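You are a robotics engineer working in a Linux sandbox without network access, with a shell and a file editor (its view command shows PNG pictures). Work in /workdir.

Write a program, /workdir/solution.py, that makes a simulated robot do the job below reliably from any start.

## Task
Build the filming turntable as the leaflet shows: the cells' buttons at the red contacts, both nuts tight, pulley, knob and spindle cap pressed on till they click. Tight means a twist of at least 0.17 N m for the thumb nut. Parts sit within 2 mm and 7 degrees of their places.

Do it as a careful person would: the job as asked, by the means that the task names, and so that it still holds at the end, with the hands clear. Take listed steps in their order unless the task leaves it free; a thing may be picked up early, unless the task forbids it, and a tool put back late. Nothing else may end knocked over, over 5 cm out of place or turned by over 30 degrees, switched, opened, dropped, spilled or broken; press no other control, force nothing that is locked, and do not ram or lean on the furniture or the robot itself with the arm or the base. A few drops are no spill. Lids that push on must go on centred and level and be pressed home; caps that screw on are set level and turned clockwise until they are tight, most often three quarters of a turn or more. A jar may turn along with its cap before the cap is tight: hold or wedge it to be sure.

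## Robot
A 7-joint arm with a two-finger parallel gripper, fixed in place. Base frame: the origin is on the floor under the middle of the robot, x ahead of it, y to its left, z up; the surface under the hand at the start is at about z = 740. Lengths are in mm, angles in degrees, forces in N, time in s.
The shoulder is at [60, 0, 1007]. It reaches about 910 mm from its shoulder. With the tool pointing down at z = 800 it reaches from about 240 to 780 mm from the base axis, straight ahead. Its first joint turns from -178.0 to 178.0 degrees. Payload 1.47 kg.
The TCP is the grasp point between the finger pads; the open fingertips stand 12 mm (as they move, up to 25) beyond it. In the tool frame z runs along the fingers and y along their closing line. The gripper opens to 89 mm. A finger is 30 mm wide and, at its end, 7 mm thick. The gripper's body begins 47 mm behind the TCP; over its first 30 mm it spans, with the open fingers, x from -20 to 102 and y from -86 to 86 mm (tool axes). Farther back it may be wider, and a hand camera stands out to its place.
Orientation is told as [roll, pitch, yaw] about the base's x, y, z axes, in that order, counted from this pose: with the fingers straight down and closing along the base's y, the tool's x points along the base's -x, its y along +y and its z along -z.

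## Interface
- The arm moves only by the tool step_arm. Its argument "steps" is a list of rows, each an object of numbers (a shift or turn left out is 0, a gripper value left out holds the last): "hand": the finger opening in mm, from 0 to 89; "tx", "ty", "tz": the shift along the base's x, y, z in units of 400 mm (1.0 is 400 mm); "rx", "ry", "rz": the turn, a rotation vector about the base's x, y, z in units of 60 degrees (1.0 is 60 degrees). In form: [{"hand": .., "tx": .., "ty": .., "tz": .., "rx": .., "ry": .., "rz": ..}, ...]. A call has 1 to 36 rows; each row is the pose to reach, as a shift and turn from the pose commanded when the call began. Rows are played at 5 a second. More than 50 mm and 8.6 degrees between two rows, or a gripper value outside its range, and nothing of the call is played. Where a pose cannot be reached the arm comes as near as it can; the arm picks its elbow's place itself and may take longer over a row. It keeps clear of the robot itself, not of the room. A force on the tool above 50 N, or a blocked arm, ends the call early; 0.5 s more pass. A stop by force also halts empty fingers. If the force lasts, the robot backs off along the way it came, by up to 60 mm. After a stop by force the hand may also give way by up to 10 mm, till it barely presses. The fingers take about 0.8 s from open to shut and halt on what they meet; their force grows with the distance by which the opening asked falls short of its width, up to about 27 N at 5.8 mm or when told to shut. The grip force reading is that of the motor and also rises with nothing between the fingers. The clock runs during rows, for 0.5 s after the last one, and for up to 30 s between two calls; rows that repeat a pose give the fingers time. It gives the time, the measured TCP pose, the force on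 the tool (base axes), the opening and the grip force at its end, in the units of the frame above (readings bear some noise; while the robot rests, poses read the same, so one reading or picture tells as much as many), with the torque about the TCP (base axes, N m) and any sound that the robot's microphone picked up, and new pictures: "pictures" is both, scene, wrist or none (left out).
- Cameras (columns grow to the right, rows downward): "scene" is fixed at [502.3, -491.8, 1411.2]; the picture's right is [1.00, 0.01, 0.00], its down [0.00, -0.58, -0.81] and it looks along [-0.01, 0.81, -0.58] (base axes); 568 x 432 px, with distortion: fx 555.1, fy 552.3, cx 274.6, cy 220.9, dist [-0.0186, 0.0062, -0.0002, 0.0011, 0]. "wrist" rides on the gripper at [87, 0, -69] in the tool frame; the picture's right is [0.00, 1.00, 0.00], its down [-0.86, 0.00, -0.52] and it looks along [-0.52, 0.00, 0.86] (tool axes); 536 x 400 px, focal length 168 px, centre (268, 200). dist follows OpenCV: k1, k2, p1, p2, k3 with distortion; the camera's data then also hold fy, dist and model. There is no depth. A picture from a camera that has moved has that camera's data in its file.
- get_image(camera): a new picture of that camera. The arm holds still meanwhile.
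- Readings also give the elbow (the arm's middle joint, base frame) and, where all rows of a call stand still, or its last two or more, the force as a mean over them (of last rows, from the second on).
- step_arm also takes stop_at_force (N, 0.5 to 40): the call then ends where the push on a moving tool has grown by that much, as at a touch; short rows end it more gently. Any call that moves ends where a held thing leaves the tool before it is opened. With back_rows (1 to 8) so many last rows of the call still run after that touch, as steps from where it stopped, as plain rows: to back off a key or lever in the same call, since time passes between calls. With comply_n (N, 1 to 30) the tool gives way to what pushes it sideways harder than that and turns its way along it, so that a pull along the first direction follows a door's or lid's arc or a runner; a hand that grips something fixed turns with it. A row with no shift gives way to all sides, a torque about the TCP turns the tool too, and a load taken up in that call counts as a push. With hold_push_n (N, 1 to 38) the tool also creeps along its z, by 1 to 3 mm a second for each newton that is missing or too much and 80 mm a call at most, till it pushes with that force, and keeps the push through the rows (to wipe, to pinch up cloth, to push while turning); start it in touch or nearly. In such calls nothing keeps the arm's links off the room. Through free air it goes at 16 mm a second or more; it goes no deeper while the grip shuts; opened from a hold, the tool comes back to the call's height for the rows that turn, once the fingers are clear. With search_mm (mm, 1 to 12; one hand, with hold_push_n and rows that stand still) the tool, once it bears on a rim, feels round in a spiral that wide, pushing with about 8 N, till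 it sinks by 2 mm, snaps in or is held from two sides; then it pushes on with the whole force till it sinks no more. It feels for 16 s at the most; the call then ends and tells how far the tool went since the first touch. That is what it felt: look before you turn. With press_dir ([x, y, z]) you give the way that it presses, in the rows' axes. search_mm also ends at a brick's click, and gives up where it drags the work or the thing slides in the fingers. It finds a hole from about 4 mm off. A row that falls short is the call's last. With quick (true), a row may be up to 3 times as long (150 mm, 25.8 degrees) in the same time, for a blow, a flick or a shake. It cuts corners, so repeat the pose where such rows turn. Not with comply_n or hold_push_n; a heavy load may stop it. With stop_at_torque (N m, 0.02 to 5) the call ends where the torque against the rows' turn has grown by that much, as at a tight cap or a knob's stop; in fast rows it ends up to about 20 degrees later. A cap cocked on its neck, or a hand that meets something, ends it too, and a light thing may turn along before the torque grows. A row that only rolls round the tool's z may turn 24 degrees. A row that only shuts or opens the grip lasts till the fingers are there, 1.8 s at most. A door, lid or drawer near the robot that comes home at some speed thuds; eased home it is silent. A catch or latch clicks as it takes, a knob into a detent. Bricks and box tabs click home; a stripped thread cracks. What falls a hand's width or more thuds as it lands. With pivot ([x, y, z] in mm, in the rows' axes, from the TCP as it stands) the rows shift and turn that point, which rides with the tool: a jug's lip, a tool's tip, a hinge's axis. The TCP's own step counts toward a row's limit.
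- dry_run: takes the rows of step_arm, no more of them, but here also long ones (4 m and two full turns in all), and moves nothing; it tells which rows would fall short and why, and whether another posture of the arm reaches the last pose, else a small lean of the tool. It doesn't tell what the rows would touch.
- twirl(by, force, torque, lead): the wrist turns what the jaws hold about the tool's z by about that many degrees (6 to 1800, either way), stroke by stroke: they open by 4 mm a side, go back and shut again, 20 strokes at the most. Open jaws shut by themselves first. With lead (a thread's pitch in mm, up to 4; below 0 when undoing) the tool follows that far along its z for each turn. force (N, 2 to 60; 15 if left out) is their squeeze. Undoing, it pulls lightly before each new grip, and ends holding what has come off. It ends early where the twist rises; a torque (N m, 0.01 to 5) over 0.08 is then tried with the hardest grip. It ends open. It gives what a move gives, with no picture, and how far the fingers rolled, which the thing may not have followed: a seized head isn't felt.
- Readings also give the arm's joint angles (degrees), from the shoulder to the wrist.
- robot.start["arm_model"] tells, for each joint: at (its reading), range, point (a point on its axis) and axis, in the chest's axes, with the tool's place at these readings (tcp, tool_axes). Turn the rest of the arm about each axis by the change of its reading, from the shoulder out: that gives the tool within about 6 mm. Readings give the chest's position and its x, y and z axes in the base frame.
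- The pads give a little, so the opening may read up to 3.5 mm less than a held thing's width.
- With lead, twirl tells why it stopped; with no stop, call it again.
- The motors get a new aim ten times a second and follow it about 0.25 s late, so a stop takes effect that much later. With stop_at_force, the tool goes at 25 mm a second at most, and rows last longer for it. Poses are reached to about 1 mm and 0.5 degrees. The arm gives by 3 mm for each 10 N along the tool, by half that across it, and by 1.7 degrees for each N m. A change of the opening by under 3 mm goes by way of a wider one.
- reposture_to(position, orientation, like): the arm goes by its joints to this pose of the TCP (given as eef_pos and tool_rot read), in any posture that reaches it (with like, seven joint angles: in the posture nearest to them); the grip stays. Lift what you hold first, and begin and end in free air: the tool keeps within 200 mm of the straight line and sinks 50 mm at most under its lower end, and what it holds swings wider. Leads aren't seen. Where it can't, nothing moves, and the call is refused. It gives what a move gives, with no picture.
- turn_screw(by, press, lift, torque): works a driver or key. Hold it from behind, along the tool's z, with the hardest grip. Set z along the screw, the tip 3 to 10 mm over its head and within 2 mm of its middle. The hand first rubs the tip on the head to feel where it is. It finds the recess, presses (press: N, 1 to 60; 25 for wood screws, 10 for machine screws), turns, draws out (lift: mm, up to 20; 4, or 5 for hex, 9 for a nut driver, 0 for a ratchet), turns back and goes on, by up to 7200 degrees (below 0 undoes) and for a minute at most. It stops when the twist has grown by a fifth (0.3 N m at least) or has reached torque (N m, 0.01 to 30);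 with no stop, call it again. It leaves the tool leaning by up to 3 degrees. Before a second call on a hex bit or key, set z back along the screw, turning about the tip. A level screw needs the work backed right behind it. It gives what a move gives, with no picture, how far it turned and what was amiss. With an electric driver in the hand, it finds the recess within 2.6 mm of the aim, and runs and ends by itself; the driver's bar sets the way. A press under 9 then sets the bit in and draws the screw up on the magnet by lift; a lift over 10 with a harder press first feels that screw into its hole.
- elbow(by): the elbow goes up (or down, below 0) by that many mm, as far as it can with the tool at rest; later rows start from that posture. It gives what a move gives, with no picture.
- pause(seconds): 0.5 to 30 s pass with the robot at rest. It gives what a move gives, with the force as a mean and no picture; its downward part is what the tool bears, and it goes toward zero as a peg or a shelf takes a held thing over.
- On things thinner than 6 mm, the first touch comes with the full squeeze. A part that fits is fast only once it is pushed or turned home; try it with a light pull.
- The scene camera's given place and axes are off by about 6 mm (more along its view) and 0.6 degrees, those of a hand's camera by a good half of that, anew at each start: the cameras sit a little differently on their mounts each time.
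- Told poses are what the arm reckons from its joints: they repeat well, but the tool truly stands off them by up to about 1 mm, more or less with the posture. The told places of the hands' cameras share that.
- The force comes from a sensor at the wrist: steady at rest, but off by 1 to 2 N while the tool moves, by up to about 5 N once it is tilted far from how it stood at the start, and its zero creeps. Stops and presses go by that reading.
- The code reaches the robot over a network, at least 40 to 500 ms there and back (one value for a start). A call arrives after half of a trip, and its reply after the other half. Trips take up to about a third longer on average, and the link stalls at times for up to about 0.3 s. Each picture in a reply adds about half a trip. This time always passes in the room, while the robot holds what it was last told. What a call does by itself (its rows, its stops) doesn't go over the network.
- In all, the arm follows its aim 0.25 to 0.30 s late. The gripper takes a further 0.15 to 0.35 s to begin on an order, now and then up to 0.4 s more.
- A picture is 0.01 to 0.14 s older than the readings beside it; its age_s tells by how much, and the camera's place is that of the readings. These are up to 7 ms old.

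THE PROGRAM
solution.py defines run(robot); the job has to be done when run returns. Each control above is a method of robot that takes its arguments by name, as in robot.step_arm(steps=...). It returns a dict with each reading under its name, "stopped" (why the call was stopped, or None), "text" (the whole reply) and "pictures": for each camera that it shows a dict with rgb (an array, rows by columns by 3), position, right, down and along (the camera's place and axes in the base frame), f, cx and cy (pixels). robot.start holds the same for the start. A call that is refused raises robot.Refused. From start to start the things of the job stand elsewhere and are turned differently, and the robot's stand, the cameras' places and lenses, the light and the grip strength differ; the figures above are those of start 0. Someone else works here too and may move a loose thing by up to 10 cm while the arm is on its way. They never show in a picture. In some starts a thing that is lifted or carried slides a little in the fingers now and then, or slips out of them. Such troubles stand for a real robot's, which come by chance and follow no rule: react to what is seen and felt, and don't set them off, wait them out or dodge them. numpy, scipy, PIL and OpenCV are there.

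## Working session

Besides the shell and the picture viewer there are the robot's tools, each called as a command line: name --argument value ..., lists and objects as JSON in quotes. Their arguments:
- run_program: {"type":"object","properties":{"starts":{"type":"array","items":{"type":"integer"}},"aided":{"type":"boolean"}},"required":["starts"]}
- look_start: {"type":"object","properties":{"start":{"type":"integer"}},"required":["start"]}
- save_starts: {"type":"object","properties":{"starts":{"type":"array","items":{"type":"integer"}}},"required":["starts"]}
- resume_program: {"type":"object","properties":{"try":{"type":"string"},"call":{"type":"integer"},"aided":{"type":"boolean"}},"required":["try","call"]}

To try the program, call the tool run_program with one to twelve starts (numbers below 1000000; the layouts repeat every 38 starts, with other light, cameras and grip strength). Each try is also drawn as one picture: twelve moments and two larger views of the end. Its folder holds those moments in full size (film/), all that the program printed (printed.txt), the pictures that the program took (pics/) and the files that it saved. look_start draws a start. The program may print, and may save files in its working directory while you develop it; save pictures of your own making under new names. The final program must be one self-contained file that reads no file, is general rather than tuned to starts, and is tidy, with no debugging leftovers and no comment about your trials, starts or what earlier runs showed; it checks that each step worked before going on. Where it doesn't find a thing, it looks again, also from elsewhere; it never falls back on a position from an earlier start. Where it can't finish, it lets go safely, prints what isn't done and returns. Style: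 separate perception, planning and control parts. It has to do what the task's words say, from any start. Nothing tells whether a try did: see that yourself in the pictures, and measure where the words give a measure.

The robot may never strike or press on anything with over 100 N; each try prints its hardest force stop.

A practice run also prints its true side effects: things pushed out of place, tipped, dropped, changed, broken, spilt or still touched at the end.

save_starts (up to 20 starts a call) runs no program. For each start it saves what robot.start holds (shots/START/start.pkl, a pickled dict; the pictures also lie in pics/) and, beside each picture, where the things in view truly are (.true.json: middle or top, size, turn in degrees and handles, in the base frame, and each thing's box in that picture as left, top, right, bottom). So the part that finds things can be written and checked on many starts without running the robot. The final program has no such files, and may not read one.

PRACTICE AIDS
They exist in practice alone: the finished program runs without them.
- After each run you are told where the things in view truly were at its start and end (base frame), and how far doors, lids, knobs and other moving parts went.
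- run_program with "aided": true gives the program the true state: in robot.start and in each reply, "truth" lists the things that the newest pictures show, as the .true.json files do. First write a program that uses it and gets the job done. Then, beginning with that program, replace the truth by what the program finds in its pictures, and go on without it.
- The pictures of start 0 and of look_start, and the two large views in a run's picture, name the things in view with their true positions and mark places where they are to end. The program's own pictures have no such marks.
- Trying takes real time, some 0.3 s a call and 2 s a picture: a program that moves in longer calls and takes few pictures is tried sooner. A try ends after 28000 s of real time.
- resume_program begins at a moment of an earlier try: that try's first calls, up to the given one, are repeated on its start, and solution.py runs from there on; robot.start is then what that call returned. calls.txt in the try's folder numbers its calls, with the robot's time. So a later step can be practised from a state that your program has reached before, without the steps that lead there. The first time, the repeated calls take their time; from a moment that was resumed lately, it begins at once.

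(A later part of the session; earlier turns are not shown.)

```bash
cd /workdir && cat src/g_arm.py && sed -n 1,300p src/h_job.py
```

```text
# ======================================================================================================================
# Control
# ======================================================================================================================

class Arm:
    """Plays poses on the robot and keeps its latest readings. `aim` is the pose that the robot was last told."""

    def __init__(self, robot):
        self.robot = robot
        self.mount = np.eye(4)
        self.sounds = []
        self.read(robot.start)
        self.aim = self.pose
        self.camera = inverse(self.pose) @ self.view().told

    def read(self, reply):
        self.reply = reply
        rotation = Rotation.from_euler('xyz', reply['tool_rot'], degrees=True).as_matrix()
        self.pose = frame(rotation @ FINGERS_DOWN[:3, :3], reply['eef_pos'])
        self.width = reply['gripper_width']
        self.force = np.array(reply['ft_force'])
        self.torque = np.array(reply['torque'])
        self.stopped = reply['stopped']
        self.truth = reply.get('truth') or []  #DEV
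        self.calls = getattr(self, 'calls', -1) + 1  #DEV
        self.shots = getattr(self, 'shots', -1) + ('wrist' in (reply.get('pictures') or {}))  #DEV
        self.sounds += re.findall(r'snap|click|pop|crack', ' '.join(re.findall(r'heard:.*', reply['text'])))
        log('    ', reply['time'], 'P%d' % self.shots * ('wrist' in (reply.get('pictures') or {})), self.pose[:3, 3], 'w', self.width, reply['grip_force'], 'F', self.force, 'T', self.torque, (self.stopped or '')[:70], *re.findall(r'(?im)^.*(?:heard|reach|went).*$', reply['text']))  #DEV

    def call(self, control, **arguments):
        try:
            self.read(getattr(self.robot, control)(**arguments))
        except self.robot.Refused as refusal:
            raise Trouble(f'the robot refused a move: {refusal}') from refusal

    def view(self):
        return View(self.reply['pictures']['wrist'], self.pose, self.width, self.mount)

    def rows(self, poses, hands):
        rows = []
        for pose, hand in zip(poses, hands if isinstance(hands, list) else [hands] * len(poses)):
            values = np.concatenate([(pose[:3, 3] - self.aim[:3, 3]) / 400, turn_between(self.aim, pose) / 60])
            rows.append(dict(zip(('tx', 'ty', 'tz', 'rx', 'ry', 'rz'), values.tolist())))
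            if hand is not None:
                rows[-1]['hand'] = float(np.clip(hand, 0, OPEN))
        return rows

    def play(self, poses, hands=None, **options):
        """One call of step_arm. Where it did not play out, the aim is worked out from the reading."""
        self.call('step_arm', steps=self.rows(poses, hands), **options)
        if self.stopped and "on the row's line" in self.stopped:
            path = np.array([pose for a, b in zip([self.aim] + poses, poses) for pose in line(a, b, 0.1, 0.3)])
            self.aim = path[np.argmin(norm(path[:, :3, 3] - self.pose[:3, 3]) + 50 * norm(path[:, :3, 0] - self.pose[:3, 0]))]
        elif self.stopped or 'out of reach' in self.reply['text']:
            self.aim = self.pose
        else:
            self.aim = poses[-1]

    def follow(self, poses, hand=None, look=False):
        """Plays any number of poses through free air; returns the view from the last if asked to look."""
        poses = poses + poses[-1:] * 2
        while poses:
            count = 1
            while count < min(len(poses), 36) and norm(turn_between(self.aim, poses[count])) < 160:
                count += 1
            now, poses = poses[:count], poses[count:]
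            self.play(now, hand, **({'pictures': 'wrist'} if look and not poses else {}))
            if self.stopped:
                raise Trouble('the arm was ' + self.stopped)
            miss = norm(self.pose[:3, 3] - now[-1][:3, 3])
            if miss > 25:
                raise Trouble('the arm fell short of a pose')
        if miss > 1.8:
            log('  resync', miss)  #DEV
            self.aim = self.pose
        return self.view() if look else None

    def feel(self, goal, force, step):
        """Goes straight to a pose in rows of that step, unless it is pushed back by that force; says whether it was."""
        poses = line(self.aim, goal, max(step, norm(goal[:3, 3] - self.aim[:3, 3]) / 34))
        self.play(poses + poses[-1:], stop_at_force=force)
        return bool(self.stopped)

    def rise(self, by):
        self.follow(line(self.aim, within_reach(raised(self.aim, by)), 7.0))

    def grip(self, hand, **options):
        self.play([self.aim] * 2, hand, **options)

    def search(self, force, width):
        """Feels round for the way down and pushes on, then takes the push off again."""
        self.play([self.aim] * 5, hold_push_n=force, search_mm=width, press_dir=[0, 0, -1])
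        if not self.stopped:
            self.play(line(self.aim, raised(self.aim, 0.6 * max(self.force[2], 0)), 3.0))
        self.aim = self.pose

    def unwind(self):
        """Turns the last joint away from its ends."""
        self.follow(line(self.aim, self.aim @ turn(Z * -0.3 * self.reply['joint angles'][6])))

    def raise_elbow(self):
        """Brings the elbow back over the line from the shoulder to the wrist if it has drifted aside."""
        side = direction(azimuth(apply(self.pose, -Z * WRIST_BACK)) + 90)
        if abs((self.reply['elbow'] - SHOULDER) @ side) > 70:
            self.call('elbow', by=150)


# ======================================================================================================================
# The job
# ======================================================================================================================

SEARCH_ORDER = (PLATTER, RISER, DRIVE, COVER, CELL, BOARD, IDLER, KNOB, NUT, BEARING, CAP, PULLEY, MOTOR, BALL)
TABLE_GUESS = 740.0
AWKWARD = 8.5                        # a transfer that costs more is worth a detour
NO_LOAD = np.zeros((0, 3))

# Tours of the camera over the table: its height, and its places to the right of the base and beyond it.
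TOURS = [(230, [(-330, -190), (-165, -190), (0, -190), (165, -190), (330, -190),
                (400, -10), (230, -10), (60, -10), (-130, -10), (-320, -10)]),
         (185, [(-400, -80), (-400, -250), (-250, -290), (-90, -260), (80, -290), (240, -260), (410, -290), (490, -130),
                (470, 40), (320, -100), (300, 70), (150, -100), (150, 50), (0, -110), (-30, 50), (-170, -110),
                (-220, 50), (-400, 70)])]


class Bench:
    """What is known of the things on the table, and the looks that keep it up to date."""

    def __init__(self, arm):
        self.arm = arm
        self.table = TABLE_GUESS
        self.base = None
        self.fixtures, self.loose, self.filled = [], [], []
        self.refuted = []            # sightings that a close look or a grip has disproved
        self.ground = NO_LOAD        # points that are known to be on the table
        self.base_views = []         # the latest close views of the base

    def things(self, without=None):
        fitted = [Thing(seat.kind, self.base.pose @ seat.pose) for seat in self.filled]
        return [thing for thing in [self.base] + self.fixtures + fitted + self.loose if thing not in (None, without)]

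    def go(self, pose, hand=None, look=False, load=NO_LOAD, extra=()):
        self.arm.raise_elbow()
        width = max(hand or 0, self.arm.width)
        return self.arm.follow(route(self.arm.aim, pose, self.things() + list(extra), self.table, width, load), hand, look)

    def hover(self, pose, least, hand=None, load=NO_LOAD):
        """Goes above a pose, by that much at least and clear of all things, and returns the view from there."""
        height = safe_height([pose], self.things(), self.table, hand or self.arm.width, load)
        return self.go(within_reach(raised(pose, max(least, height - pose[2, 3]))), hand, True, load)

    def look_at(self, place, height=135.0, extra=()):
        """Two views of a place from above; extra things are kept clear of as well."""
        things = self.things() + list(extra)
        return [self.go(viewpoint(place, things, self.table, self.arm.camera, self.arm.aim, height, side * height / 4),
                        OPEN, True, extra=extra) for side in (-1, 1)]

    def find_base(self):
        for bearing in (40, 0, 75, -35):
            above = pose_of(430, bearing, self.table + 270, 22)
            views = [self.go(above, OPEN, True)]
            chart = Chart(views, self.table, SHOULDER + 580 * direction(bearing), 450, 3.0)
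            tried = [assess(BASE, search(BASE, pose, views, (6, 6, 10, 0, 0, 3)), views) for pose in chart.places(BASE, 3)]
            base = max(tried, key=lambda thing: thing.score)
            if base.score > BASE.least:
                self.base = Thing(BASE, upright(*base.position[:2], self.table, yaw_of(base.pose)))
                return views[0]
        raise Trouble('the base is not to be seen')

    def find_base_again(self):
        self.find_base()
        for _ in range(2):
            self.base_views = self.look_at(self.base.position + Z * 30)
            self.refit_base(self.base_views)

    def set_up(self):
        """Finds the base, feels its height and calibrates the camera on it."""
        self.arm.mount[:] = np.eye(4)
        overview = self.find_base()
        distance, bearing = stance(self.base.pose)[:2]
        views = [self.go(pose_of(distance - 75, bearing, self.table + 95, twist=twist), OPEN, True)
                 for twist in (-140, -70, 0, 70, 140)]
        views += [self.go(within_reach(pose_of(distance - 50, bearing + np.degrees(aside / distance), self.table + 130, 20)),
                          OPEN, True) for aside in (150, -150)]
        self.base = calibrate(self.base.pose, views + [overview])
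        if min(assess(BASE, self.base.pose, [view]).score for view in views) < 0.25:
            raise Trouble('the views of the base do not agree')
        spot = stance(self.base.pose @ shift(25, -45))
        lean = max(0.0, (spot[0] - 690) / 4)
        pads = shift(-15 * np.sign(lean), 0, fingertip(4))
        above = pose_of(*spot[:2], self.table + PLATE + 12, lean) @ inverse(pads)
        self.go(above, 4)
        if not self.arm.feel(raised(above, -30), 4, 1.0):
            raise Trouble('the base is not felt where it is seen')
        self.table = self.base.pose[2, 3] = (self.arm.pose @ pads)[2, 3] - PLATE
        self.base, self.base_views = calibrate(self.base.pose, views + [overview]), views[1:4:2]
        log('table', self.table, 'base', self.base.position, yaw_of(self.base.pose), self.base.score, 'mount', self.arm.mount[:3, 3], [round(assess(BASE, self.base.pose, [v]).score, 2) for v in views])  #DEV

    def tour(self, height, stations):
        bearing = azimuth(self.base.position)
        views = []
        for along, across in stations:
            eye = self.base.position + direction(bearing - 90) * along + direction(bearing) * across
            pose = pose_of(max(norm((eye - SHOULDER)[:2]) - 50, 280), azimuth(eye), self.table + height - 97, 25)
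            pose[2, 3] = max(pose[2, 3], safe_height([pose], self.things(), self.table, OPEN, NO_LOAD))
            views.append(self.go(within_reach(pose), OPEN, True))
        return views

    def survey(self, tour=TOURS[0]):
        """Looks over the whole table, drops the things that are gone and adds those that were not known."""
        views = self.tour(*tour)
        coarse = Chart(views, self.table, self.base.position, 560, 3.0)
        if not any(thing.kind is LEAFLET for thing in self.fixtures):
            self.fixtures += [thing for thing in [discover_leaflet(coarse, self.base)] if thing and thing.score > LEAFLET.least]
        if not any(thing.kind is TRAY for thing in self.fixtures):
            self.fixtures += discover(coarse, TRAY, 1, self.things())
        log('  fixtures', [(t.kind.name, t.position, round(t.score, 2)) for t in self.fixtures])  #DEV
        for thing in list(self.loose):
            near = nearest(views, thing.pose)
            if len(near) > 1 and locate(thing.kind, thing.pose, near, self.things(thing), self.table).score < thing.kind.least / 2:
                log('  gone', thing.kind.name)  #DEV
                self.loose.remove(thing)
        chart = Chart(views, self.table, self.base.position, 600)
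        self.look_for_missing(chart)
        sure = [thing for thing in self.things() if thing.kind in (BASE, TRAY) or thing.score > 0.6]
        self.ground = np.concatenate([self.ground] + [apply(thing.pose, thing.kind.edges[::20, 0]) for thing in sure])
        return chart

    def missing(self, kind):
        return KIT[kind] - sum(thing.kind is kind for thing in self.things())

    def look_for_missing(self, chart, kinds=SEARCH_ORDER, **options):
        for kind in kinds:
            if self.missing(kind) > 0:
                found = discover(chart, kind, self.missing(kind), self.things(), self.refuted, **options)
                self.loose += found
                log('  found', kind.name, self.missing(kind), [(t.position, round(t.score, 2), round(tilt_of(t.pose))) for t in found])  #DEV

    def look_round(self, kind, places):
        """Looks for a thing that was moved or has fallen near one of these places."""
        for place in places:
            if self.missing(kind) > 0:
                place = np.append(place[:2], self.table)
                chart = Chart(self.look_at(place, 190.0), self.table, place, 180)
                self.look_for_missing(chart, [kind], extra_rests=(9.0,))

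    def inspect(self, target):
        """Takes two close looks at a loose thing and brings it and its neighbours up to date."""
        place = apply(target.pose, Z * target.kind.height / 2)
        self.loose.remove(target)
        self.refuted.append(target)
        views = self.look_at(place, extra=[target])
        self.loose.append(self.refuted.pop())
        for thing in list(self.loose):
            if thing is target or (apart(thing.pose, target.pose) < 50 + target.kind.radius + thing.kind.radius
                                   and len(nearest(views, thing.pose)) == 2):
                seen = locate(thing.kind, thing.pose, views, self.things(thing), self.table, 6.0)
                log('  seen', thing.kind.name, seen.position, seen.position - thing.position, round(seen.score, 2), round(tilt_of(seen.pose)))  #DEV
                if seen.score > 0.8 * thing.kind.least:
                    thing.pose, thing.score = seen.pose, seen.score
                elif thing is target:
                    self.loose.remove(thing)
                    self.refuted.append(thing)
        self.look_for_missing(Chart(views, self.table, place, 130))
        return views

    def covering_base(self, extra):
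        return solids_of([thing for thing in self.things() if thing.kind in KIT] + list(extra), self.base.pose, 150)

    def shows_base(self, view, extra=()):
        """Whether a view shows the base about where it was."""
        others = self.covering_base(extra)
        pose = search(BASE, self.base.pose, [view], (3, 3, 0, 0, 0, 1.5), others, 3, 80)
        log('  shows base', np.ravel(rate(BASE, pose[None], [view], others)), pose[:3, 3] - self.base.position)  #DEV
        return rate(BASE, pose[None], [view], others)[0][0] > 0.33

    def refit_base(self, views, extra=()):
        """Follows the base, which slides a little under the work."""
        others = self.covering_base(extra)
        pose = search(BASE, self.base.pose, views, (4, 4, 0, 0, 0, 2), others, 4, 120)
        pose = fit(BASE, pose, views, (2, 2, 2, 0, 0, 1), others)
        log('  base', pose[:3, 3] - self.base.position, round(wrap(yaw_of(pose) - yaw_of(self.base.pose)), 2), np.array([assess(BASE, pose, [v], others).score for v in views]))  #DEV
        self.base.pose = upright(*pose[:2, 3], self.table, yaw_of(pose))

    def examine(self, seat, height):
        """Looks at a seat; returns the part as seen there and how far it is from home."""
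        kind = seat.kind
        part = Thing(kind, self.base.pose @ seat.pose)
        views = self.base_views = self.look_at(apply(part.pose, Z * kind.height / 2), height, [part])
        self.refit_base(views, [part])
        home = self.base.pose @ seat.pose
        others = solids_of(self.things(), home, 80)
        yaw = 3.0 * bool(kind.symmetry)
        pose = search(kind, home, views, (3, 3, 5, 0, 0, yaw), others, 5, 200)
        seen = assess(kind, fit(kind, pose, views, (2, 2, 2, 0, 0, yaw), others), views, others)
        nominal = assess(kind, home, views, others).score
        log('  examined', apply(inverse(home), seen.position), round(yaw_of(inverse(home) @ seen.pose), 1), 'score', round(seen.score, 2), 'nominal', round(nominal, 2))  #DEV
        truth_of(self.arm, kind.name, home @ shift(z=kind.height / 2))  #DEV
        return seen, 0.0 if nominal > 0.85 * seen.score else norm(seen.position - home[:3, 3])


class Builder:
    """Takes the parts to their seats, checks each and puts right what went wrong."""

    def __init__(self, robot):
        self.arm = Arm(robot)
        self.bench = Bench(self.arm)
        self.load = None             # the thing in the hand, with its pose in the tool frame
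        self.gripped = None          # that pose, the opening and the view when the fingers had just shut
        self.drawn = False           # whether the cover has been drawn in
        self.astray = None           # the kind of a part that is not accounted for, and where it was last

    # Finding

    def fetch(self, kind):
        """A loose thing of the kind that a close look confirms, and the views of it."""
        bench = self.bench
        hunts = self.hunts(kind)
        for _ in range(16):
            known = [thing for thing in bench.loose if thing.kind is kind]
            if not known:
                if not next(hunts, False):
                    break
                continue
            thing = max(known, key=lambda each: each.score)
            views = bench.inspect(thing)
            if thing in bench.loose:
                return thing, views
            log('  not there', thing.position)  #DEV
            if thing.score > thing.kind.least:
                bench.look_round(kind, [thing.position])
        raise Trouble(f'the {kind.name} is not to be found')

    def hunts(self, kind):
        """Ever wider looks for a kind; yields after each."""
        bench = self.bench
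        for thing in [thing for thing in bench.loose if tilt_of(thing.pose) > 3.5]:
            place = thing.position
            self.move_aside(thing)
            bench.look_round(kind, [place])
            yield True
        for tour in TOURS[::-1]:
            chart = bench.survey(tour)
            yield True
            for _ in range(3):
                bench.look_for_missing(chart, [kind], lenience=0.5, extra_rests=(9.0,))
                yield True
            bench.refuted.clear()

    # Taking and carrying

    def load_points(self):
        return apply(self.load.pose, self.load.kind.edges[::5, 0])

    def holding(self):
        return self.load is not None and self.arm.width > self.gripped[1] - 3

    def check_load(self):
        if not self.holding():
            raise Trouble(f'the {self.load.kind.name} has left the fingers')

    def pick(self, thing, plan, views):
        arm, bench, kind = self.arm, self.bench, thing.kind
        view = bench.hover(thing.pose @ plan.tool, 28, min(plan.width + PICK_SPARE + 14, OPEN))
        others = solids_of(bench.things(thing), thing.pose, 80)
        before = rate(kind, thing.pose[None], views, others)[0][0]
        thing.pose = fit(kind, thing.pose, views + [view], (1, 1, 0, 0, 0, 1 * bool(kind.symmetry)), others, (1.5, 1.2))
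        now = rate(kind, search(kind, thing.pose, [view], (1.5, 1.5, 0, 0, 0, 0), others, 2, 40)[None], [view], others)[0][0]
        log('  last look', round(before, 2), round(now, 2))  #DEV
        truth_of(arm, kind.name, thing.pose @ shift(z=kind.height / 2))  #DEV
        if now < min(0.2, before / 3) and len(view.outline(kind, thing.pose, others)[0]) > 10:
            raise Trouble(f'the {kind.name} is no longer where it was')
        take = thing.pose @ plan.tool
        arm.follow(line(arm.aim, within_reach(raised(take, arm.aim[2, 3] - take[2, 3])), 10.0), plan.width + PICK_SPARE)
        if arm.feel(take, 4, 2.5) and arm.pose[2, 3] > take[2, 3] + 2:
            raise Trouble(f'the fingers met something above the {kind.name}')
        arm.grip(0, pictures='wrist')
        error = (inverse(arm.pose) @ thing.pose)[:3, 3] - inverse(plan.tool)[:3, 3]
        log('  gripped', error, 'width', arm.width, plan.width)  #DEV
        bench.loose.remove(thing)
        self.astray = kind, thing.position
        if not -2.2 < arm.width - plan.width < 1.1:
            arm.grip(plan.width + PICK_SPARE)
            raise Trouble(f'the fingers did not close on the {kind.name} as they should')
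        self.load = Thing(kind, shift(*error * (1, 0, 1)) @ inverse(plan.tool))
        self.gripped = self.load.pose, arm.width, arm.view()
        arm.rise(20)
        self.check_load()

    def carry(self, goal, least):
        """Brings the load above its goal and looks how it now lies in the fingers; returns the view."""
        view = self.bench.hover(goal @ inverse(self.load.pose), least, None, self.load_points())
        self.check_load()
        held, _, before = self.gripped
        self.load.pose = slide_between(self.load.kind, held, before, view) @ held
        truth_of(self.arm, self.load.kind.name, self.arm.pose @ held @ shift(z=self.load.kind.height / 2))  #DEV
        return view

    def release(self):
        self.check_load()
        self.arm.grip(self.gripped[1] + RELEASE_SPARE + 0.5)
        self.astray, self.load = (self.load.kind, self.arm.pose[:3, 3]), None
        self.arm.rise(35)

    def put_down(self, goal):
        """Sets the load on the table."""
```

```bash
cd /workdir && sed -n 300,630p src/h_job.py
```

```text
        """Sets the load on the table."""
        kind = self.load.kind
        self.carry(goal, 20)
        tool = goal @ inverse(self.load.pose)
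        if not self.arm.feel(raised(tool, 10), 4, 4.0):
            self.arm.feel(raised(tool, -10), 3, 1.0)
        self.release()
        middle = apply(goal, Z * kind.height / 2)
        self.bench.loose.append(Thing(kind, upright(*middle[:2], self.bench.table, yaw_of(goal)), 1.0))
        self.astray = None

    def spots_for(self, kind, near):
        bench = self.bench
        return free_spots(kind, bench.things(), bench.ground, bench.table, near)[:60:12]

    def stage(self, thing, views, spots):
        """Sets a thing down on one of the spots, if there is a way to; says whether it did."""
        for spot in spots[:3] * (not self.burdens(thing)):
            plan = plan_transfer(thing, spot, self.bench.things(thing), self.bench.table, False)
            if plan:
                log('  stage', plan.cost, stance(thing.pose @ plan.tool), spot[:3, 3], inverse(plan.tool)[:3, 3], plan.width)  #DEV
                self.pick(thing, plan, views)
                self.put_down(spot @ plan.turn)
                return True
        return False

    def move_aside(self, thing, depth=2):
        """Puts a thing level on a free spot in easy reach, after clearing away what hinders that."""
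        bench = self.bench
        log('  move aside', thing.kind.name)  #DEV
        for _ in range(3):
            views = bench.inspect(thing)
            spots = self.spots_for(thing.kind, thing.position)
            if thing not in bench.loose or self.stage(thing, views, spots):
                return
            hindrance = self.hindrance(thing, spots[0], False) if spots and depth else None
            if not hindrance:
                break
            self.move_aside(hindrance, depth - 1)
        if thing.score < 0.45:
            bench.loose.remove(thing)
            bench.refuted.append(thing)
        raise Trouble(f'the {thing.kind.name} cannot be taken where it lies')

    def better_staged(self, thing, goal, cost):
        """The free spots from which a thing would be much easier to fit than at that cost."""
        others = self.bench.things(thing)
        spots = self.spots_for(thing.kind, thing.position)[:3] if cost > AWKWARD and thing.kind is not CELL else []
        plans = [plan_transfer(Thing(thing.kind, spot), goal, others, self.bench.table) for spot in spots]
        return [spot for spot, plan in zip(spots, plans) if plan and plan.cost < cost - 4]

    def burdens(self, thing):
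        """The loose things that lie on a thing."""
        relief = Relief([thing], 0.0, thing.position, 160.0)
        return [other for other in self.bench.loose if other is not thing and other.position[2] > thing.position[2] + 2
                and relief.gap(other.pose[None], other.kind.edges[:, 0], 0.0)[0] < 8]

    def hindrance(self, thing, goal, exact):
        """The loose thing that has to go first for a thing to be taken to a goal, or None if that would not help."""
        bench = self.bench
        burdens = self.burdens(thing)
        if burdens:
            return burdens[0]
        near = sorted((other for other in bench.loose if other is not thing),
                      key=lambda other: min(apart(other.pose, thing.pose), apart(other.pose, goal)) - other.kind.radius)[:4]
        for gone in [[other] for other in near] + [near]:
            if plan_transfer(thing, goal, [other for other in bench.things(thing) if other not in gone], bench.table, exact):
                return gone[0]
        return None

    def draw_in(self, cover, goal):
        """Slides the cover along the tray's rails toward the robot, till it can be gripped."""
        arm, bench = self.arm, self.bench
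        hook = plan_hook(cover, bench.things(cover), bench.table)
        if not hook:
            raise Trouble('the cover is out of reach')
        tool, way = hook
        fixed = [thing for thing in bench.things() if thing not in bench.loose]
        plans = {by: plan_transfer(Thing(COVER, moved(cover.pose, way * by)), goal, fixed, bench.table) for by in range(16, 65, 8)}
        by = min(plans, key=lambda each: plans[each].cost if plans[each] else 100 - each / 10)
        log('  draw', {k: p and round(p.cost, 1) for k, p in plans.items()})  #DEV
        swept = Relief([Thing(COVER, moved(cover.pose, way * step)) for step in (0, by / 2, by + 5)], 0.0, cover.position)
        for other in bench.loose:
            tall = other.kind.edges[apply(other.pose, other.kind.edges[:, 0])[:, 2] > cover.position[2] - 0.5, 0]
            if other is not cover and len(tall) and swept.gap(other.pose[None], tall, 3.0)[0] < 50:
                return self.move_aside(other)
        bench.hover(tool, 25, HOOK_WIDTH)
        if arm.feel(tool, 4, 2.0):
            raise Trouble('the fingers met something behind the cover')
        blocked = arm.feel(moved(tool, way * (by + 4)), 7, 2.5)
        drawn = (arm.pose[:3, 3] - tool[:3, 3]) @ way - 4
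        arm.follow([moved(arm.aim, -3 * way)])
        arm.rise(30)
        cover.pose, self.drawn = moved(cover.pose, way * max(drawn, 0)), drawn > by / 2
        if blocked:
            raise Trouble('the cover caught on something')

    # Fitting

    def insert(self, seat, goal):
        """Lowers the load onto its seat; `goal` is the tool's pose when it is home."""
        arm, kind = self.arm, seat.kind
        stop = {NUT: NUT_TRAVEL, BALL: BALL_FALL}.get(kind, 0.0)
        end = raised(goal, stop if kind is BALL else -7)

        def height():
            return arm.pose[2, 3] - goal[2, 3]

        def home(tolerance):
            log('  depth', self.bench.base.pose[:3, :3].T @ (arm.pose[:3, 3] - goal[:3, 3]), arm.sounds)  #DEV
            self.check_load()
            if kind in SNAPPING:
                return arm.sounds[-1:] in (['snap'], ['click'])
            sunk = min(first_touch, seat.entry + 1) - height()
            return height() < stop + tolerance or sunk > 0.75 * (seat.entry - stop) > 0

        arm.sounds.clear()
        if arm.feel(raised(goal, seat.entry + 5), 5, 4.0) and height() > seat.entry + 12:
            raise Trouble(f'the {kind.name} met something above its seat')
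        arm.feel(end, 5, 1.2)
        first_touch = height()
        for peck in PECKS.get(kind, []):
            if height() > 0.65 * seat.entry:
                log('  peck', peck, height())  #DEV
                aside = self.bench.base.pose[:3, :3] @ peck
                arm.follow([raised(arm.aim, 2), moved(raised(goal, seat.entry + 2), aside)])
                arm.feel(moved(end, aside), 5, 1.2)
        for search in [(11, 3), (16, 5)] * (kind is not BOARD) + [None]:
            if kind in SNAPPING and not home(0) and height() < seat.entry - 3:
                arm.feel(raised(arm.aim, -7 - max(height(), 0)), 13, 1.0)
            if home((0.9 if kind is NUT else 2.2) + 0.7 * (search != (11, 3))):
                break
            if not search or apart(arm.pose, goal) > 5:
                raise Trouble(f'the {kind.name} does not go home')
            arm.search(*search)
        if kind in SNAPPING:
            arm.feel(raised(arm.aim, -5), 6, 0.8)
            home(0)  #DEV

    def screw(self, seat):
        """Turns the nut down stroke by stroke with a light grip, then tightens it with a hard one."""
        arm, bench = self.arm, self.bench
        start, axis = arm.pose, (arm.pose @ self.load.pose)[:3, 3]
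        soft, wide = self.gripped[1] - 2.5, self.gripped[1] + RELEASE_SPARE + 0.5
        first, last = plan_stroke(raised(start, -NUT_TRAVEL), axis, 25, bench.things(), bench.table)
        pace = 20.0 if tilt_of(start) < 3 else 8.0
        log('  strokes', first, last, pace)  #DEV
        total = angle = 0.0

        def reading(near):
            return near + wrap(yaw_of(screwed(start, axis, near)) - yaw_of(arm.pose))

        def stroke(to, step):
            sunk = min(NUT_TRAVEL, NUT_LEAD * total / 360) + 0.8
            return [raised(screwed(start, axis, each), -sunk)
                    for each in np.linspace(angle, to, 2 + int(abs(to - angle) / step))[1:]]

        def regrip(at, hand):
            back = stroke(at, pace)
            arm.play([arm.aim] + back + back[-1:] * 3, [wide] * (len(back) + 3) + [hand], quick=True)
            return reading(at)

        def turn_to(to, step, torque):
            arm.play(stroke(to, step), stop_at_torque=torque, quick=step > 8)
            self.check_load()
            reached = reading((angle + to) / 2)
            log('  stroke', total, angle, reached, arm.torque[2], arm.force, (arm.stopped or '')[:40])  #DEV
            return total + reached - angle, reached

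        turns, tight = NUT_TRAVEL / NUT_LEAD, False
        while not tight and total < 360 * (turns + 3):
            late = total > 360 * (turns - 1.5)
            total, angle = turn_to(last, min(pace, 12.0) if late else pace, 0.12)
            if arm.stopped:
                for torque in (0.33, 0.28, 0.2):
                    angle = regrip(min(angle, last - 52), 0)
                    total, angle = turn_to(angle + 52, 1.5, torque)
                tight = bool(arm.stopped)
            if not tight:
                angle = regrip(first, 0 if late else soft)
        if not tight:
            if not arm.feel(raised(arm.aim, 5), 5, 1.0):
                raise Trouble('the thumb nut does not take its thread')
            arm.follow([raised(arm.aim, -1)])
            print('A thumb nut is on its thread, but it was not felt to be tight.')
            log('!! not felt tight')  #DEV
        if total < 360 * (turns - 2.5):
            log('!! tight early', total)  #DEV
            print('A thumb nut got tight sooner than expected.')

    def verify(self, seat):
        """Looks whether a part that was felt to go home is there; if it is not, it counts as loose again."""
        bench, kind = self.bench, seat.kind
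        for height in (135.0, 160.0):
            seen, off = bench.examine(seat, height)
            if seen.score > 0.6 * kind.least and off < 2.0:
                return
        if seen.score > kind.least and off > 2.5 and kind is not NUT:
            bench.loose.append(seen)
            self.astray = None
            self.move_aside(seen)
            raise Trouble(f'the {kind.name} was not seated')
        known = list(bench.loose)
        bench.look_round(kind, [seen.position])
        for thing in [thing for thing in bench.loose if thing not in known]:
            if apart(thing.pose, bench.base.pose @ seat.pose) < 4:
                bench.loose.remove(thing)
            elif kind is not BALL or apart(thing.pose, seen.pose) < 60:
                raise Trouble(f'the {kind.name} lies beside its seat')

    def install(self, seat):
        """One attempt to fill a seat; says whether it did, or only made way for that."""
        arm, bench, kind = self.arm, self.bench, seat.kind
        thing, views = self.fetch(kind)
        goal = bench.base.pose @ raised(seat.pose, BALL_FALL * (kind is BALL))
        askew = tilt_of(thing.pose) > 3.5
        plan = None if askew or self.burdens(thing) else plan_transfer(thing, goal, bench.things(thing), bench.table)
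        on_rails = kind is COVER and not askew and thing.position[2] > bench.table + 12 and not self.drawn
        if not plan or on_rails and plan.cost > AWKWARD:
            hindrance = None if plan or askew else self.hindrance(thing, goal, True)
            if on_rails and not hindrance:
                self.draw_in(thing, goal)
            else:
                self.move_aside(hindrance or thing)
            return False
        if self.stage(thing, views, self.better_staged(thing, goal, plan.cost)):
            return False
        log('  plan', plan.cost, stance(thing.pose @ plan.tool), stance(goal @ plan.turn @ plan.tool), inverse(plan.tool)[:3, 3], plan.width)  #DEV
        self.pick(thing, plan, views)
        view = self.carry(bench.base.pose @ seat.pose @ plan.turn, seat.entry + 14)
        held = [Thing(kind, arm.pose @ self.load.pose)]
        if not bench.shows_base(view, held):
            higher = arm.follow(line(arm.aim, within_reach(raised(arm.aim, 60)), 15.0), look=True)
            if not bench.shows_base(higher, [Thing(kind, arm.pose @ self.load.pose)]):
                raise Trouble('the base is not where it was')
            view = self.carry(bench.base.pose @ seat.pose @ plan.turn, seat.entry + 14)
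        bench.refit_base(bench.base_views + [view], held)
        self.insert(seat, bench.base.pose @ seat.pose @ plan.turn @ inverse(self.load.pose))
        if kind is NUT:
            self.screw(seat)
        self.release()
        self.verify(seat)
        bench.filled.append(seat)
        self.astray = None
        return True

    # Putting right

    def free_hand(self):
        """Backs off and sets down what the hand still holds."""
        arm, bench = self.arm, self.bench
        if self.load and not self.holding():
            arm.grip(self.gripped[1] + RELEASE_SPARE)
            self.load = None
        if arm.feel(within_reach(raised(arm.aim, 30)), 15, 4.0) and self.load:
            self.release()
        if self.load:
            spots = self.spots_for(self.load.kind, arm.pose[:3, 3])
            goal = plan_put(self.load, self.gripped[1], spots, bench.things(), bench.table)
            if goal is None:
                raise Trouble(f'there is no room to set the {self.load.kind.name} down')
            self.put_down(goal)

    def recover(self, thoroughly):
        """Frees the hand after a mishap and looks for what it lost."""
        bench, here = self.bench, self.arm.pose[:3, 3]
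        self.free_hand()
        if self.astray:
            (kind, there), self.astray = self.astray, None
            bench.refuted.clear()
            bench.look_round(kind, np.linspace(here, there, 1 + int(norm((there - here)[:2]) / 110 + 0.5)))
            log('  LOST', kind.name, 'from', there, 'at', here, 'call', self.arm.calls, [(t['centre'], t['tilt']) for t in self.arm.truth if kind.name.split()[-1] in t['name']])  #DEV
        if len(bench.ground):
            if not bench.shows_base(bench.look_at(bench.base.position + Z * 30, 170.0)[0]):
                bench.find_base_again()
            if thoroughly:
                bench.survey()

    def persist(self, step, *arguments):
        """Tries a step till it says that it is done."""
        mishaps, pending = 0, False
        for _ in range(12):
            try:
                if pending:
                    self.recover(mishaps == 3)
                    pending = False
                if step(*arguments) is not False:
                    return
            except Trouble as trouble:
                print('Trying again:', trouble)
                log('!! trouble', trouble, 'call', self.arm.calls)  #DEV
                mishaps, pending = mishaps + 1, True
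                if mishaps > 5:
                    break
        raise Trouble('the attempts are used up')

    def build(self):
        self.persist(self.arm.unwind)
        self.persist(self.bench.set_up)
        self.persist(self.bench.survey)
        self.assemble()

    def assemble(self):
        bench = self.bench
        for step in STEPS:
            for seat in sorted(step, key=lambda each: -stance(bench.base.pose @ each.pose)[0]):
                if seat not in bench.filled:
                    log('==', seat.kind.name, self.arm.reply['time'], 'call', self.arm.calls)  #DEV
                    dump(self)  #DEV
                    self.persist(self.install, seat)

    def withdraw(self):
        """Leaves the hand empty and well above the table."""
        try:
            self.free_hand()
            self.arm.rise(50)
        except Trouble as trouble:
            print('Could not withdraw as planned:', trouble)


def run(robot):
    builder = Builder(robot)
    try:
        builder.build()
        print('The turntable is built.')
    except Trouble as trouble:
        left = [seat.kind.name for seat in SEATS if seat not in builder.bench.filled]
        print(f'Stopped, as {trouble}. Not fitted:', ', '.join(left))
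    builder.withdraw()
```

```bash
cd /workdir && cat dev.py tmp/c1.py tmp/m1.py tmp/ed.py exp.py tmp/sm.sh; ls runs runs/* | head -60; free -m; nproc
```

```text
from lib import *
import pickle,time,cv2
from tmp.ds import load,SETS
from tmp.crop import grid
np.set_printoptions(precision=2,suppress=True,linewidth=160)
def views_of(path):
    D=load(path); mount=np.eye(4); V=[]
    for d in D:
        v=View(d['pic'],d['pose'],d['width'],mount); v.rgb=d['pic']['rgb']; v.tag=d['tag']; V.append(v)
    return V
def zoom(view,at,half,n=300,things=(),gain=1.0):
    eye=view.pose[:3,3]; at=np.array(at,float); z=at-eye; d=norm(z); z=z/d
    up=-view.pose[:3,1]; x=unit(np.cross(z,up)); y=np.cross(z,x)
    g=(np.arange(n)+.5)/n*2*half-half; u,v=np.meshgrid(g,g)
    m=view.project(at+u[...,None]*x+v[...,None]*y).astype(np.float32)
    im=cv2.remap(np.ascontiguousarray(view.rgb[:,:,::-1]),m,None,cv2.INTER_LANCZOS4)
    if gain!=1: im=cv2.convertScaleAbs(im,alpha=gain)
    for t in things:
        P=apply(t.pose,view.outline(t.kind,t.pose)[0]); q=P-eye; q=q*(d/(q@z))[:,None]
        for a,b in zip((q@x+half)/2/half*n-.5,(q@y+half)/2/half*n-.5): cv2.circle(im,(int(a*16),int(b*16)),12,(255,0,255),-1,cv2.LINE_AA,4)
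    return im
def mvals(m): return np.concatenate([m[:3,3],turn_between(np.eye(4),m)])
NAMES={'small motor':MOTOR,'idler wheel':IDLER,'thrust bearing':BEARING,'drive wheel':DRIVE,'steel ball':BALL,'cell cover':COVER,'control board':BOARD,'turntable platter':PLATTER,'walnut riser':RISER,'drive pulley':PULLEY,'teal cell':CELL,'turntable base':BASE}
def calibrated(s):
    V=views_of(SETS[s]); m,b=pickle.load(open('tmp/cal.pkl','rb'))[s]; V[0].mount[:]=m
    return V,b
def close6():
    V=views_of('runs/009_start6/data.pkl'); b=calibrate(upright(378,449,740,-46),V[:5]); return V,b
import glob,json
def pic_view(path,mount,width=89):
    from geo import cam_load
    c=cam_load(path); told=frame(np.column_stack([c[k] for k in('right','down','along')]),c['position'])
    s,co=0.5191,0.8547
    cam=frame(np.column_stack([(0,1,0),(-co,0,-s),(-s,0,co)]),(87,0,-69))
    v=View(c,told@inverse(cam),width,mount); v.rgb=c['rgb']; v.tag=path[-13:-10]; return v
def close24():
    m=nudge(np.eye(4),[0.3,2.7,4.0,0,0.17,-0.3]); return {int(p[-13:-10]):pic_view(p,m) for p in sorted(glob.glob('runs/005_start24/pics/*wrist.png'))}
KINDS={k.name:k for k in list(KIT)+[BASE,TRAY,LEAFLET]}
def inv(s): return [Thing(KINDS[n],p,sc) for n,p,sc in pickle.load(open(f'tmp/inv{s}.pkl','rb'))]
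def state(run,k):
    st=pickle.load(open(f'runs/{run}/state{k:02d}.pkl','rb'))
    base=Thing(BASE,st['base']); fx=[Thing(KINDS[n],p,s) for n,p,s in st['fixtures']]; loose=[Thing(KINDS[n],p,s) for n,p,s in st['loose']]
    fitted=[Thing(SEATS[i].kind,st['base']@SEATS[i].pose) for i in st['filled']]
    return st,[base]+fx+fitted+loose,loose
def pics_between(run,t0,t1):
    out=[]
    for p in sorted(glob.glob(f'runs/{run}/pics/*_wrist.json')):
        j=json.load(open(p)); out.append((int(p[-14:-11]),j.get('time')))
    return out
import sys,re; sys.path.insert(0,'.')
from dev import *
def run_views(run,mount,upto=None):
    paths=sorted(glob.glob(f'runs/{run}/pics/*_wrist.png')); W={}
    for l in open(f'runs/{run}/log.txt'):
        m=re.match(r'\s+[\d.]+ P(\d+) .* w ([\d.]+)',l)
        if m: W[int(m[1])]=float(m[2])
    return {k:pic_view(p,mount,W.get(k,89)) for k,p in enumerate(paths[:upto])}
if __name__=='__main__':
  for run,upto in (('017_start0',36),('017_start21',30),('017_start8',30)):
    st,things,loose=state(run,0); V=run_views(run,st['mount'].copy(),upto); base=st['base']
    print(run,mvals(st['mount']))
    for k,v in V.items():
        if v.shows(apply(base,BASE.edges[::10,0])).mean()<.45 or norm(v.pose[:3,3]-base[:3,3])>260: continue
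        p=fit(BASE,search(BASE,base,[v],(3,3,2,0,0,1),rounds=4),[v],(3,3,3,0,0,1))
        q=fit(BASE,p,[v],(3,3,3,1,1,1))
        print(k,stance(v.tool).round(0),'d',p[:3,3]-base[:3,3],round(turn_between(base,p)[2],2),'| 6dof',q[:3,3]-base[:3,3],turn_between(base,q),round(assess(BASE,base,[v]).score,2),round(assess(BASE,q,[v]).score,2))
import sys,resource; sys.path.insert(0,'.')
from tmp.c1 import *
rss=lambda: resource.getrusage(resource.RUSAGE_SELF).ru_maxrss//1024
print('import',rss())
run='020_start42'; st,things,loose=state(run,0); V=run_views(run,st['mount'].copy(),19); print('views',rss())
class A: pass
b=Bench(A()); b.table=st['table']; b.base=things[0]; b.tour=lambda *a:[V[k] for k in range(9,19)]
t=time.time(); b.survey(); print('survey',rss(),time.time()-t,len(b.loose))
def sub(path, old, new, count=1):
    s=open(path).read(); assert old in s, (path, old[:60]); open(path,'w').write(s.replace(old,new,count))
def between(path, start, end, new):
    s=open(path).read(); i=s.index(start); j=s.index(end,i) if end else len(s); open(path,'w').write(s[:i]+new+s[j:])
c='src/c_kit.py'; d='src/d_see.py'; e='src/e_reach.py'; f='src/f_plan.py'; g='src/g_arm.py'; h='src/h_job.py'
"""usage: exp.py RUN STATE script  -> solution.py = lib + restore(robot) + script"""
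import sys,base64,subprocess
subprocess.run('./mk.sh')
run,state,script=sys.argv[1:4]
blob=base64.b64encode(open(f'runs/{run}/state{int(state):02d}.pkl','rb').read()).decode()
lib=open('lib.py').read()
open('solution.py','w').write(lib+f'''

import base64
ST=pickle.loads(base64.b64decode("{blob}"))
'''+open('tmp/restore.py').read()+open(script).read())
#!/bin/bash
# one-line-per-part summary of unusual events
for r in "$@"; do echo "### $r $(grep -m1 '^table' /workdir/runs/$r/log.txt | cut -c1-12) grip $(grep -m1 -B1 gripped /workdir/runs/$r/log.txt | grep -o 'w [0-9.]* [0-9.]*' | cut -d' ' -f3)"
python - "$r" <<'PY'
import sys,re
cur='';ev=[];strokes=[]
def flush():
    global ev,strokes
    if strokes:
        ev.append('N%d:'%strokes[-1][0]+','.join('%d%s'%(b-a,'s' if s else '') for t,a,b,s in strokes[-4:])+' stops%d'%sum(s for *_,s in strokes))
    if ev: print(' ',cur,'|',' ; '.join(ev))
    ev=[];strokes=[]
nd=0
for l in open(f'/workdir/runs/{sys.argv[1]}/log.txt'):
    if l.startswith('     '):
        if 'out of reach' in l or 'force on the tool' in l and 'asked' not in l and 'as much' not in l: ev.append('RAW '+l.split(']')[-1].strip()[:90])
        if 'crack' in l: ev.append('CRACK')
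        continue
    l=re.sub(r' +',' ',l.replace('np.float64','').replace('array','')).strip()
    if l.startswith('=='): flush(); cur=l[3:]; nd=0
    elif l.startswith('stroke '): p=l.split(); strokes.append((float(p[1]),float(p[2]),float(p[3]),'stopped' in l))
    elif l.startswith(('!!','LOST','move aside','peck','not there','gone','righting','regain')): ev.append(l[:130].replace('the arm was stopped in','').replace('; the commanded pose is now the measured one',''))
    elif l.startswith('draw'): ev.append('draw')
    elif l.startswith('stage'): ev.append(l[:10])
    elif l.startswith('slide') and l.split()[1:3]!=['0.0','0']: ev.append(l[:42])
    elif l.startswith('depth'):
        v=[float(x) for x in l[l.index('[')+1:l.index(']')].split()]
        exp={'cell':(0,6),'thumb':(6,),'ball':(4,),'spindle':(0,1.5),'platter':(0.5,)}.get(cur.split()[0],(0,))
        if min(abs(v[2]-e) for e in exp)>1.3 or max(abs(v[0]),abs(v[1]))>1.3: ev.append('d%s%s'%(v,'S'*('snap' in l)))
    elif l.startswith('examined'):
        v=[float(x) for x in l[l.index('[')+1:l.index(']')].split()]; p=l.split()
        if float(p[-1])<.85*float(p[-3]) or float(p[-3])<.45: ev.append('ex%s %s/%s'%(v,p[-3],p[-1]))
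flush()
PY
done
runs:
003_start0
004_start24
005_start24
006_start24
007_start0
007_start1
007_start8
008_start10
008_start11
008_start15
008_start21
008_start22
008_start24
008_start29
008_start30
008_start35
008_start37
008_start6
008_start9
009_start6
010_start6
011_start6
012_start6
013_start6
014_start6
015_start6
016_start24
016_start9
017_start0
017_start21
017_start22
017_start30
017_start8
017_start9
018_start22
019_start22
020_start39
020_start40
020_start41
020_start42
020_start43
020_start45
020_start48
020_start49
020_start50
020_start51
020_start52
020_start53

runs/003_start0:
calls.txt
film
film.png
pics
printed.txt
solution.py

runs/004_start24:
pics
               total        used        free      shared  buff/cache   available
Mem:            3984         357        3548          13         303        3627
Swap:              0           0           0
2
```

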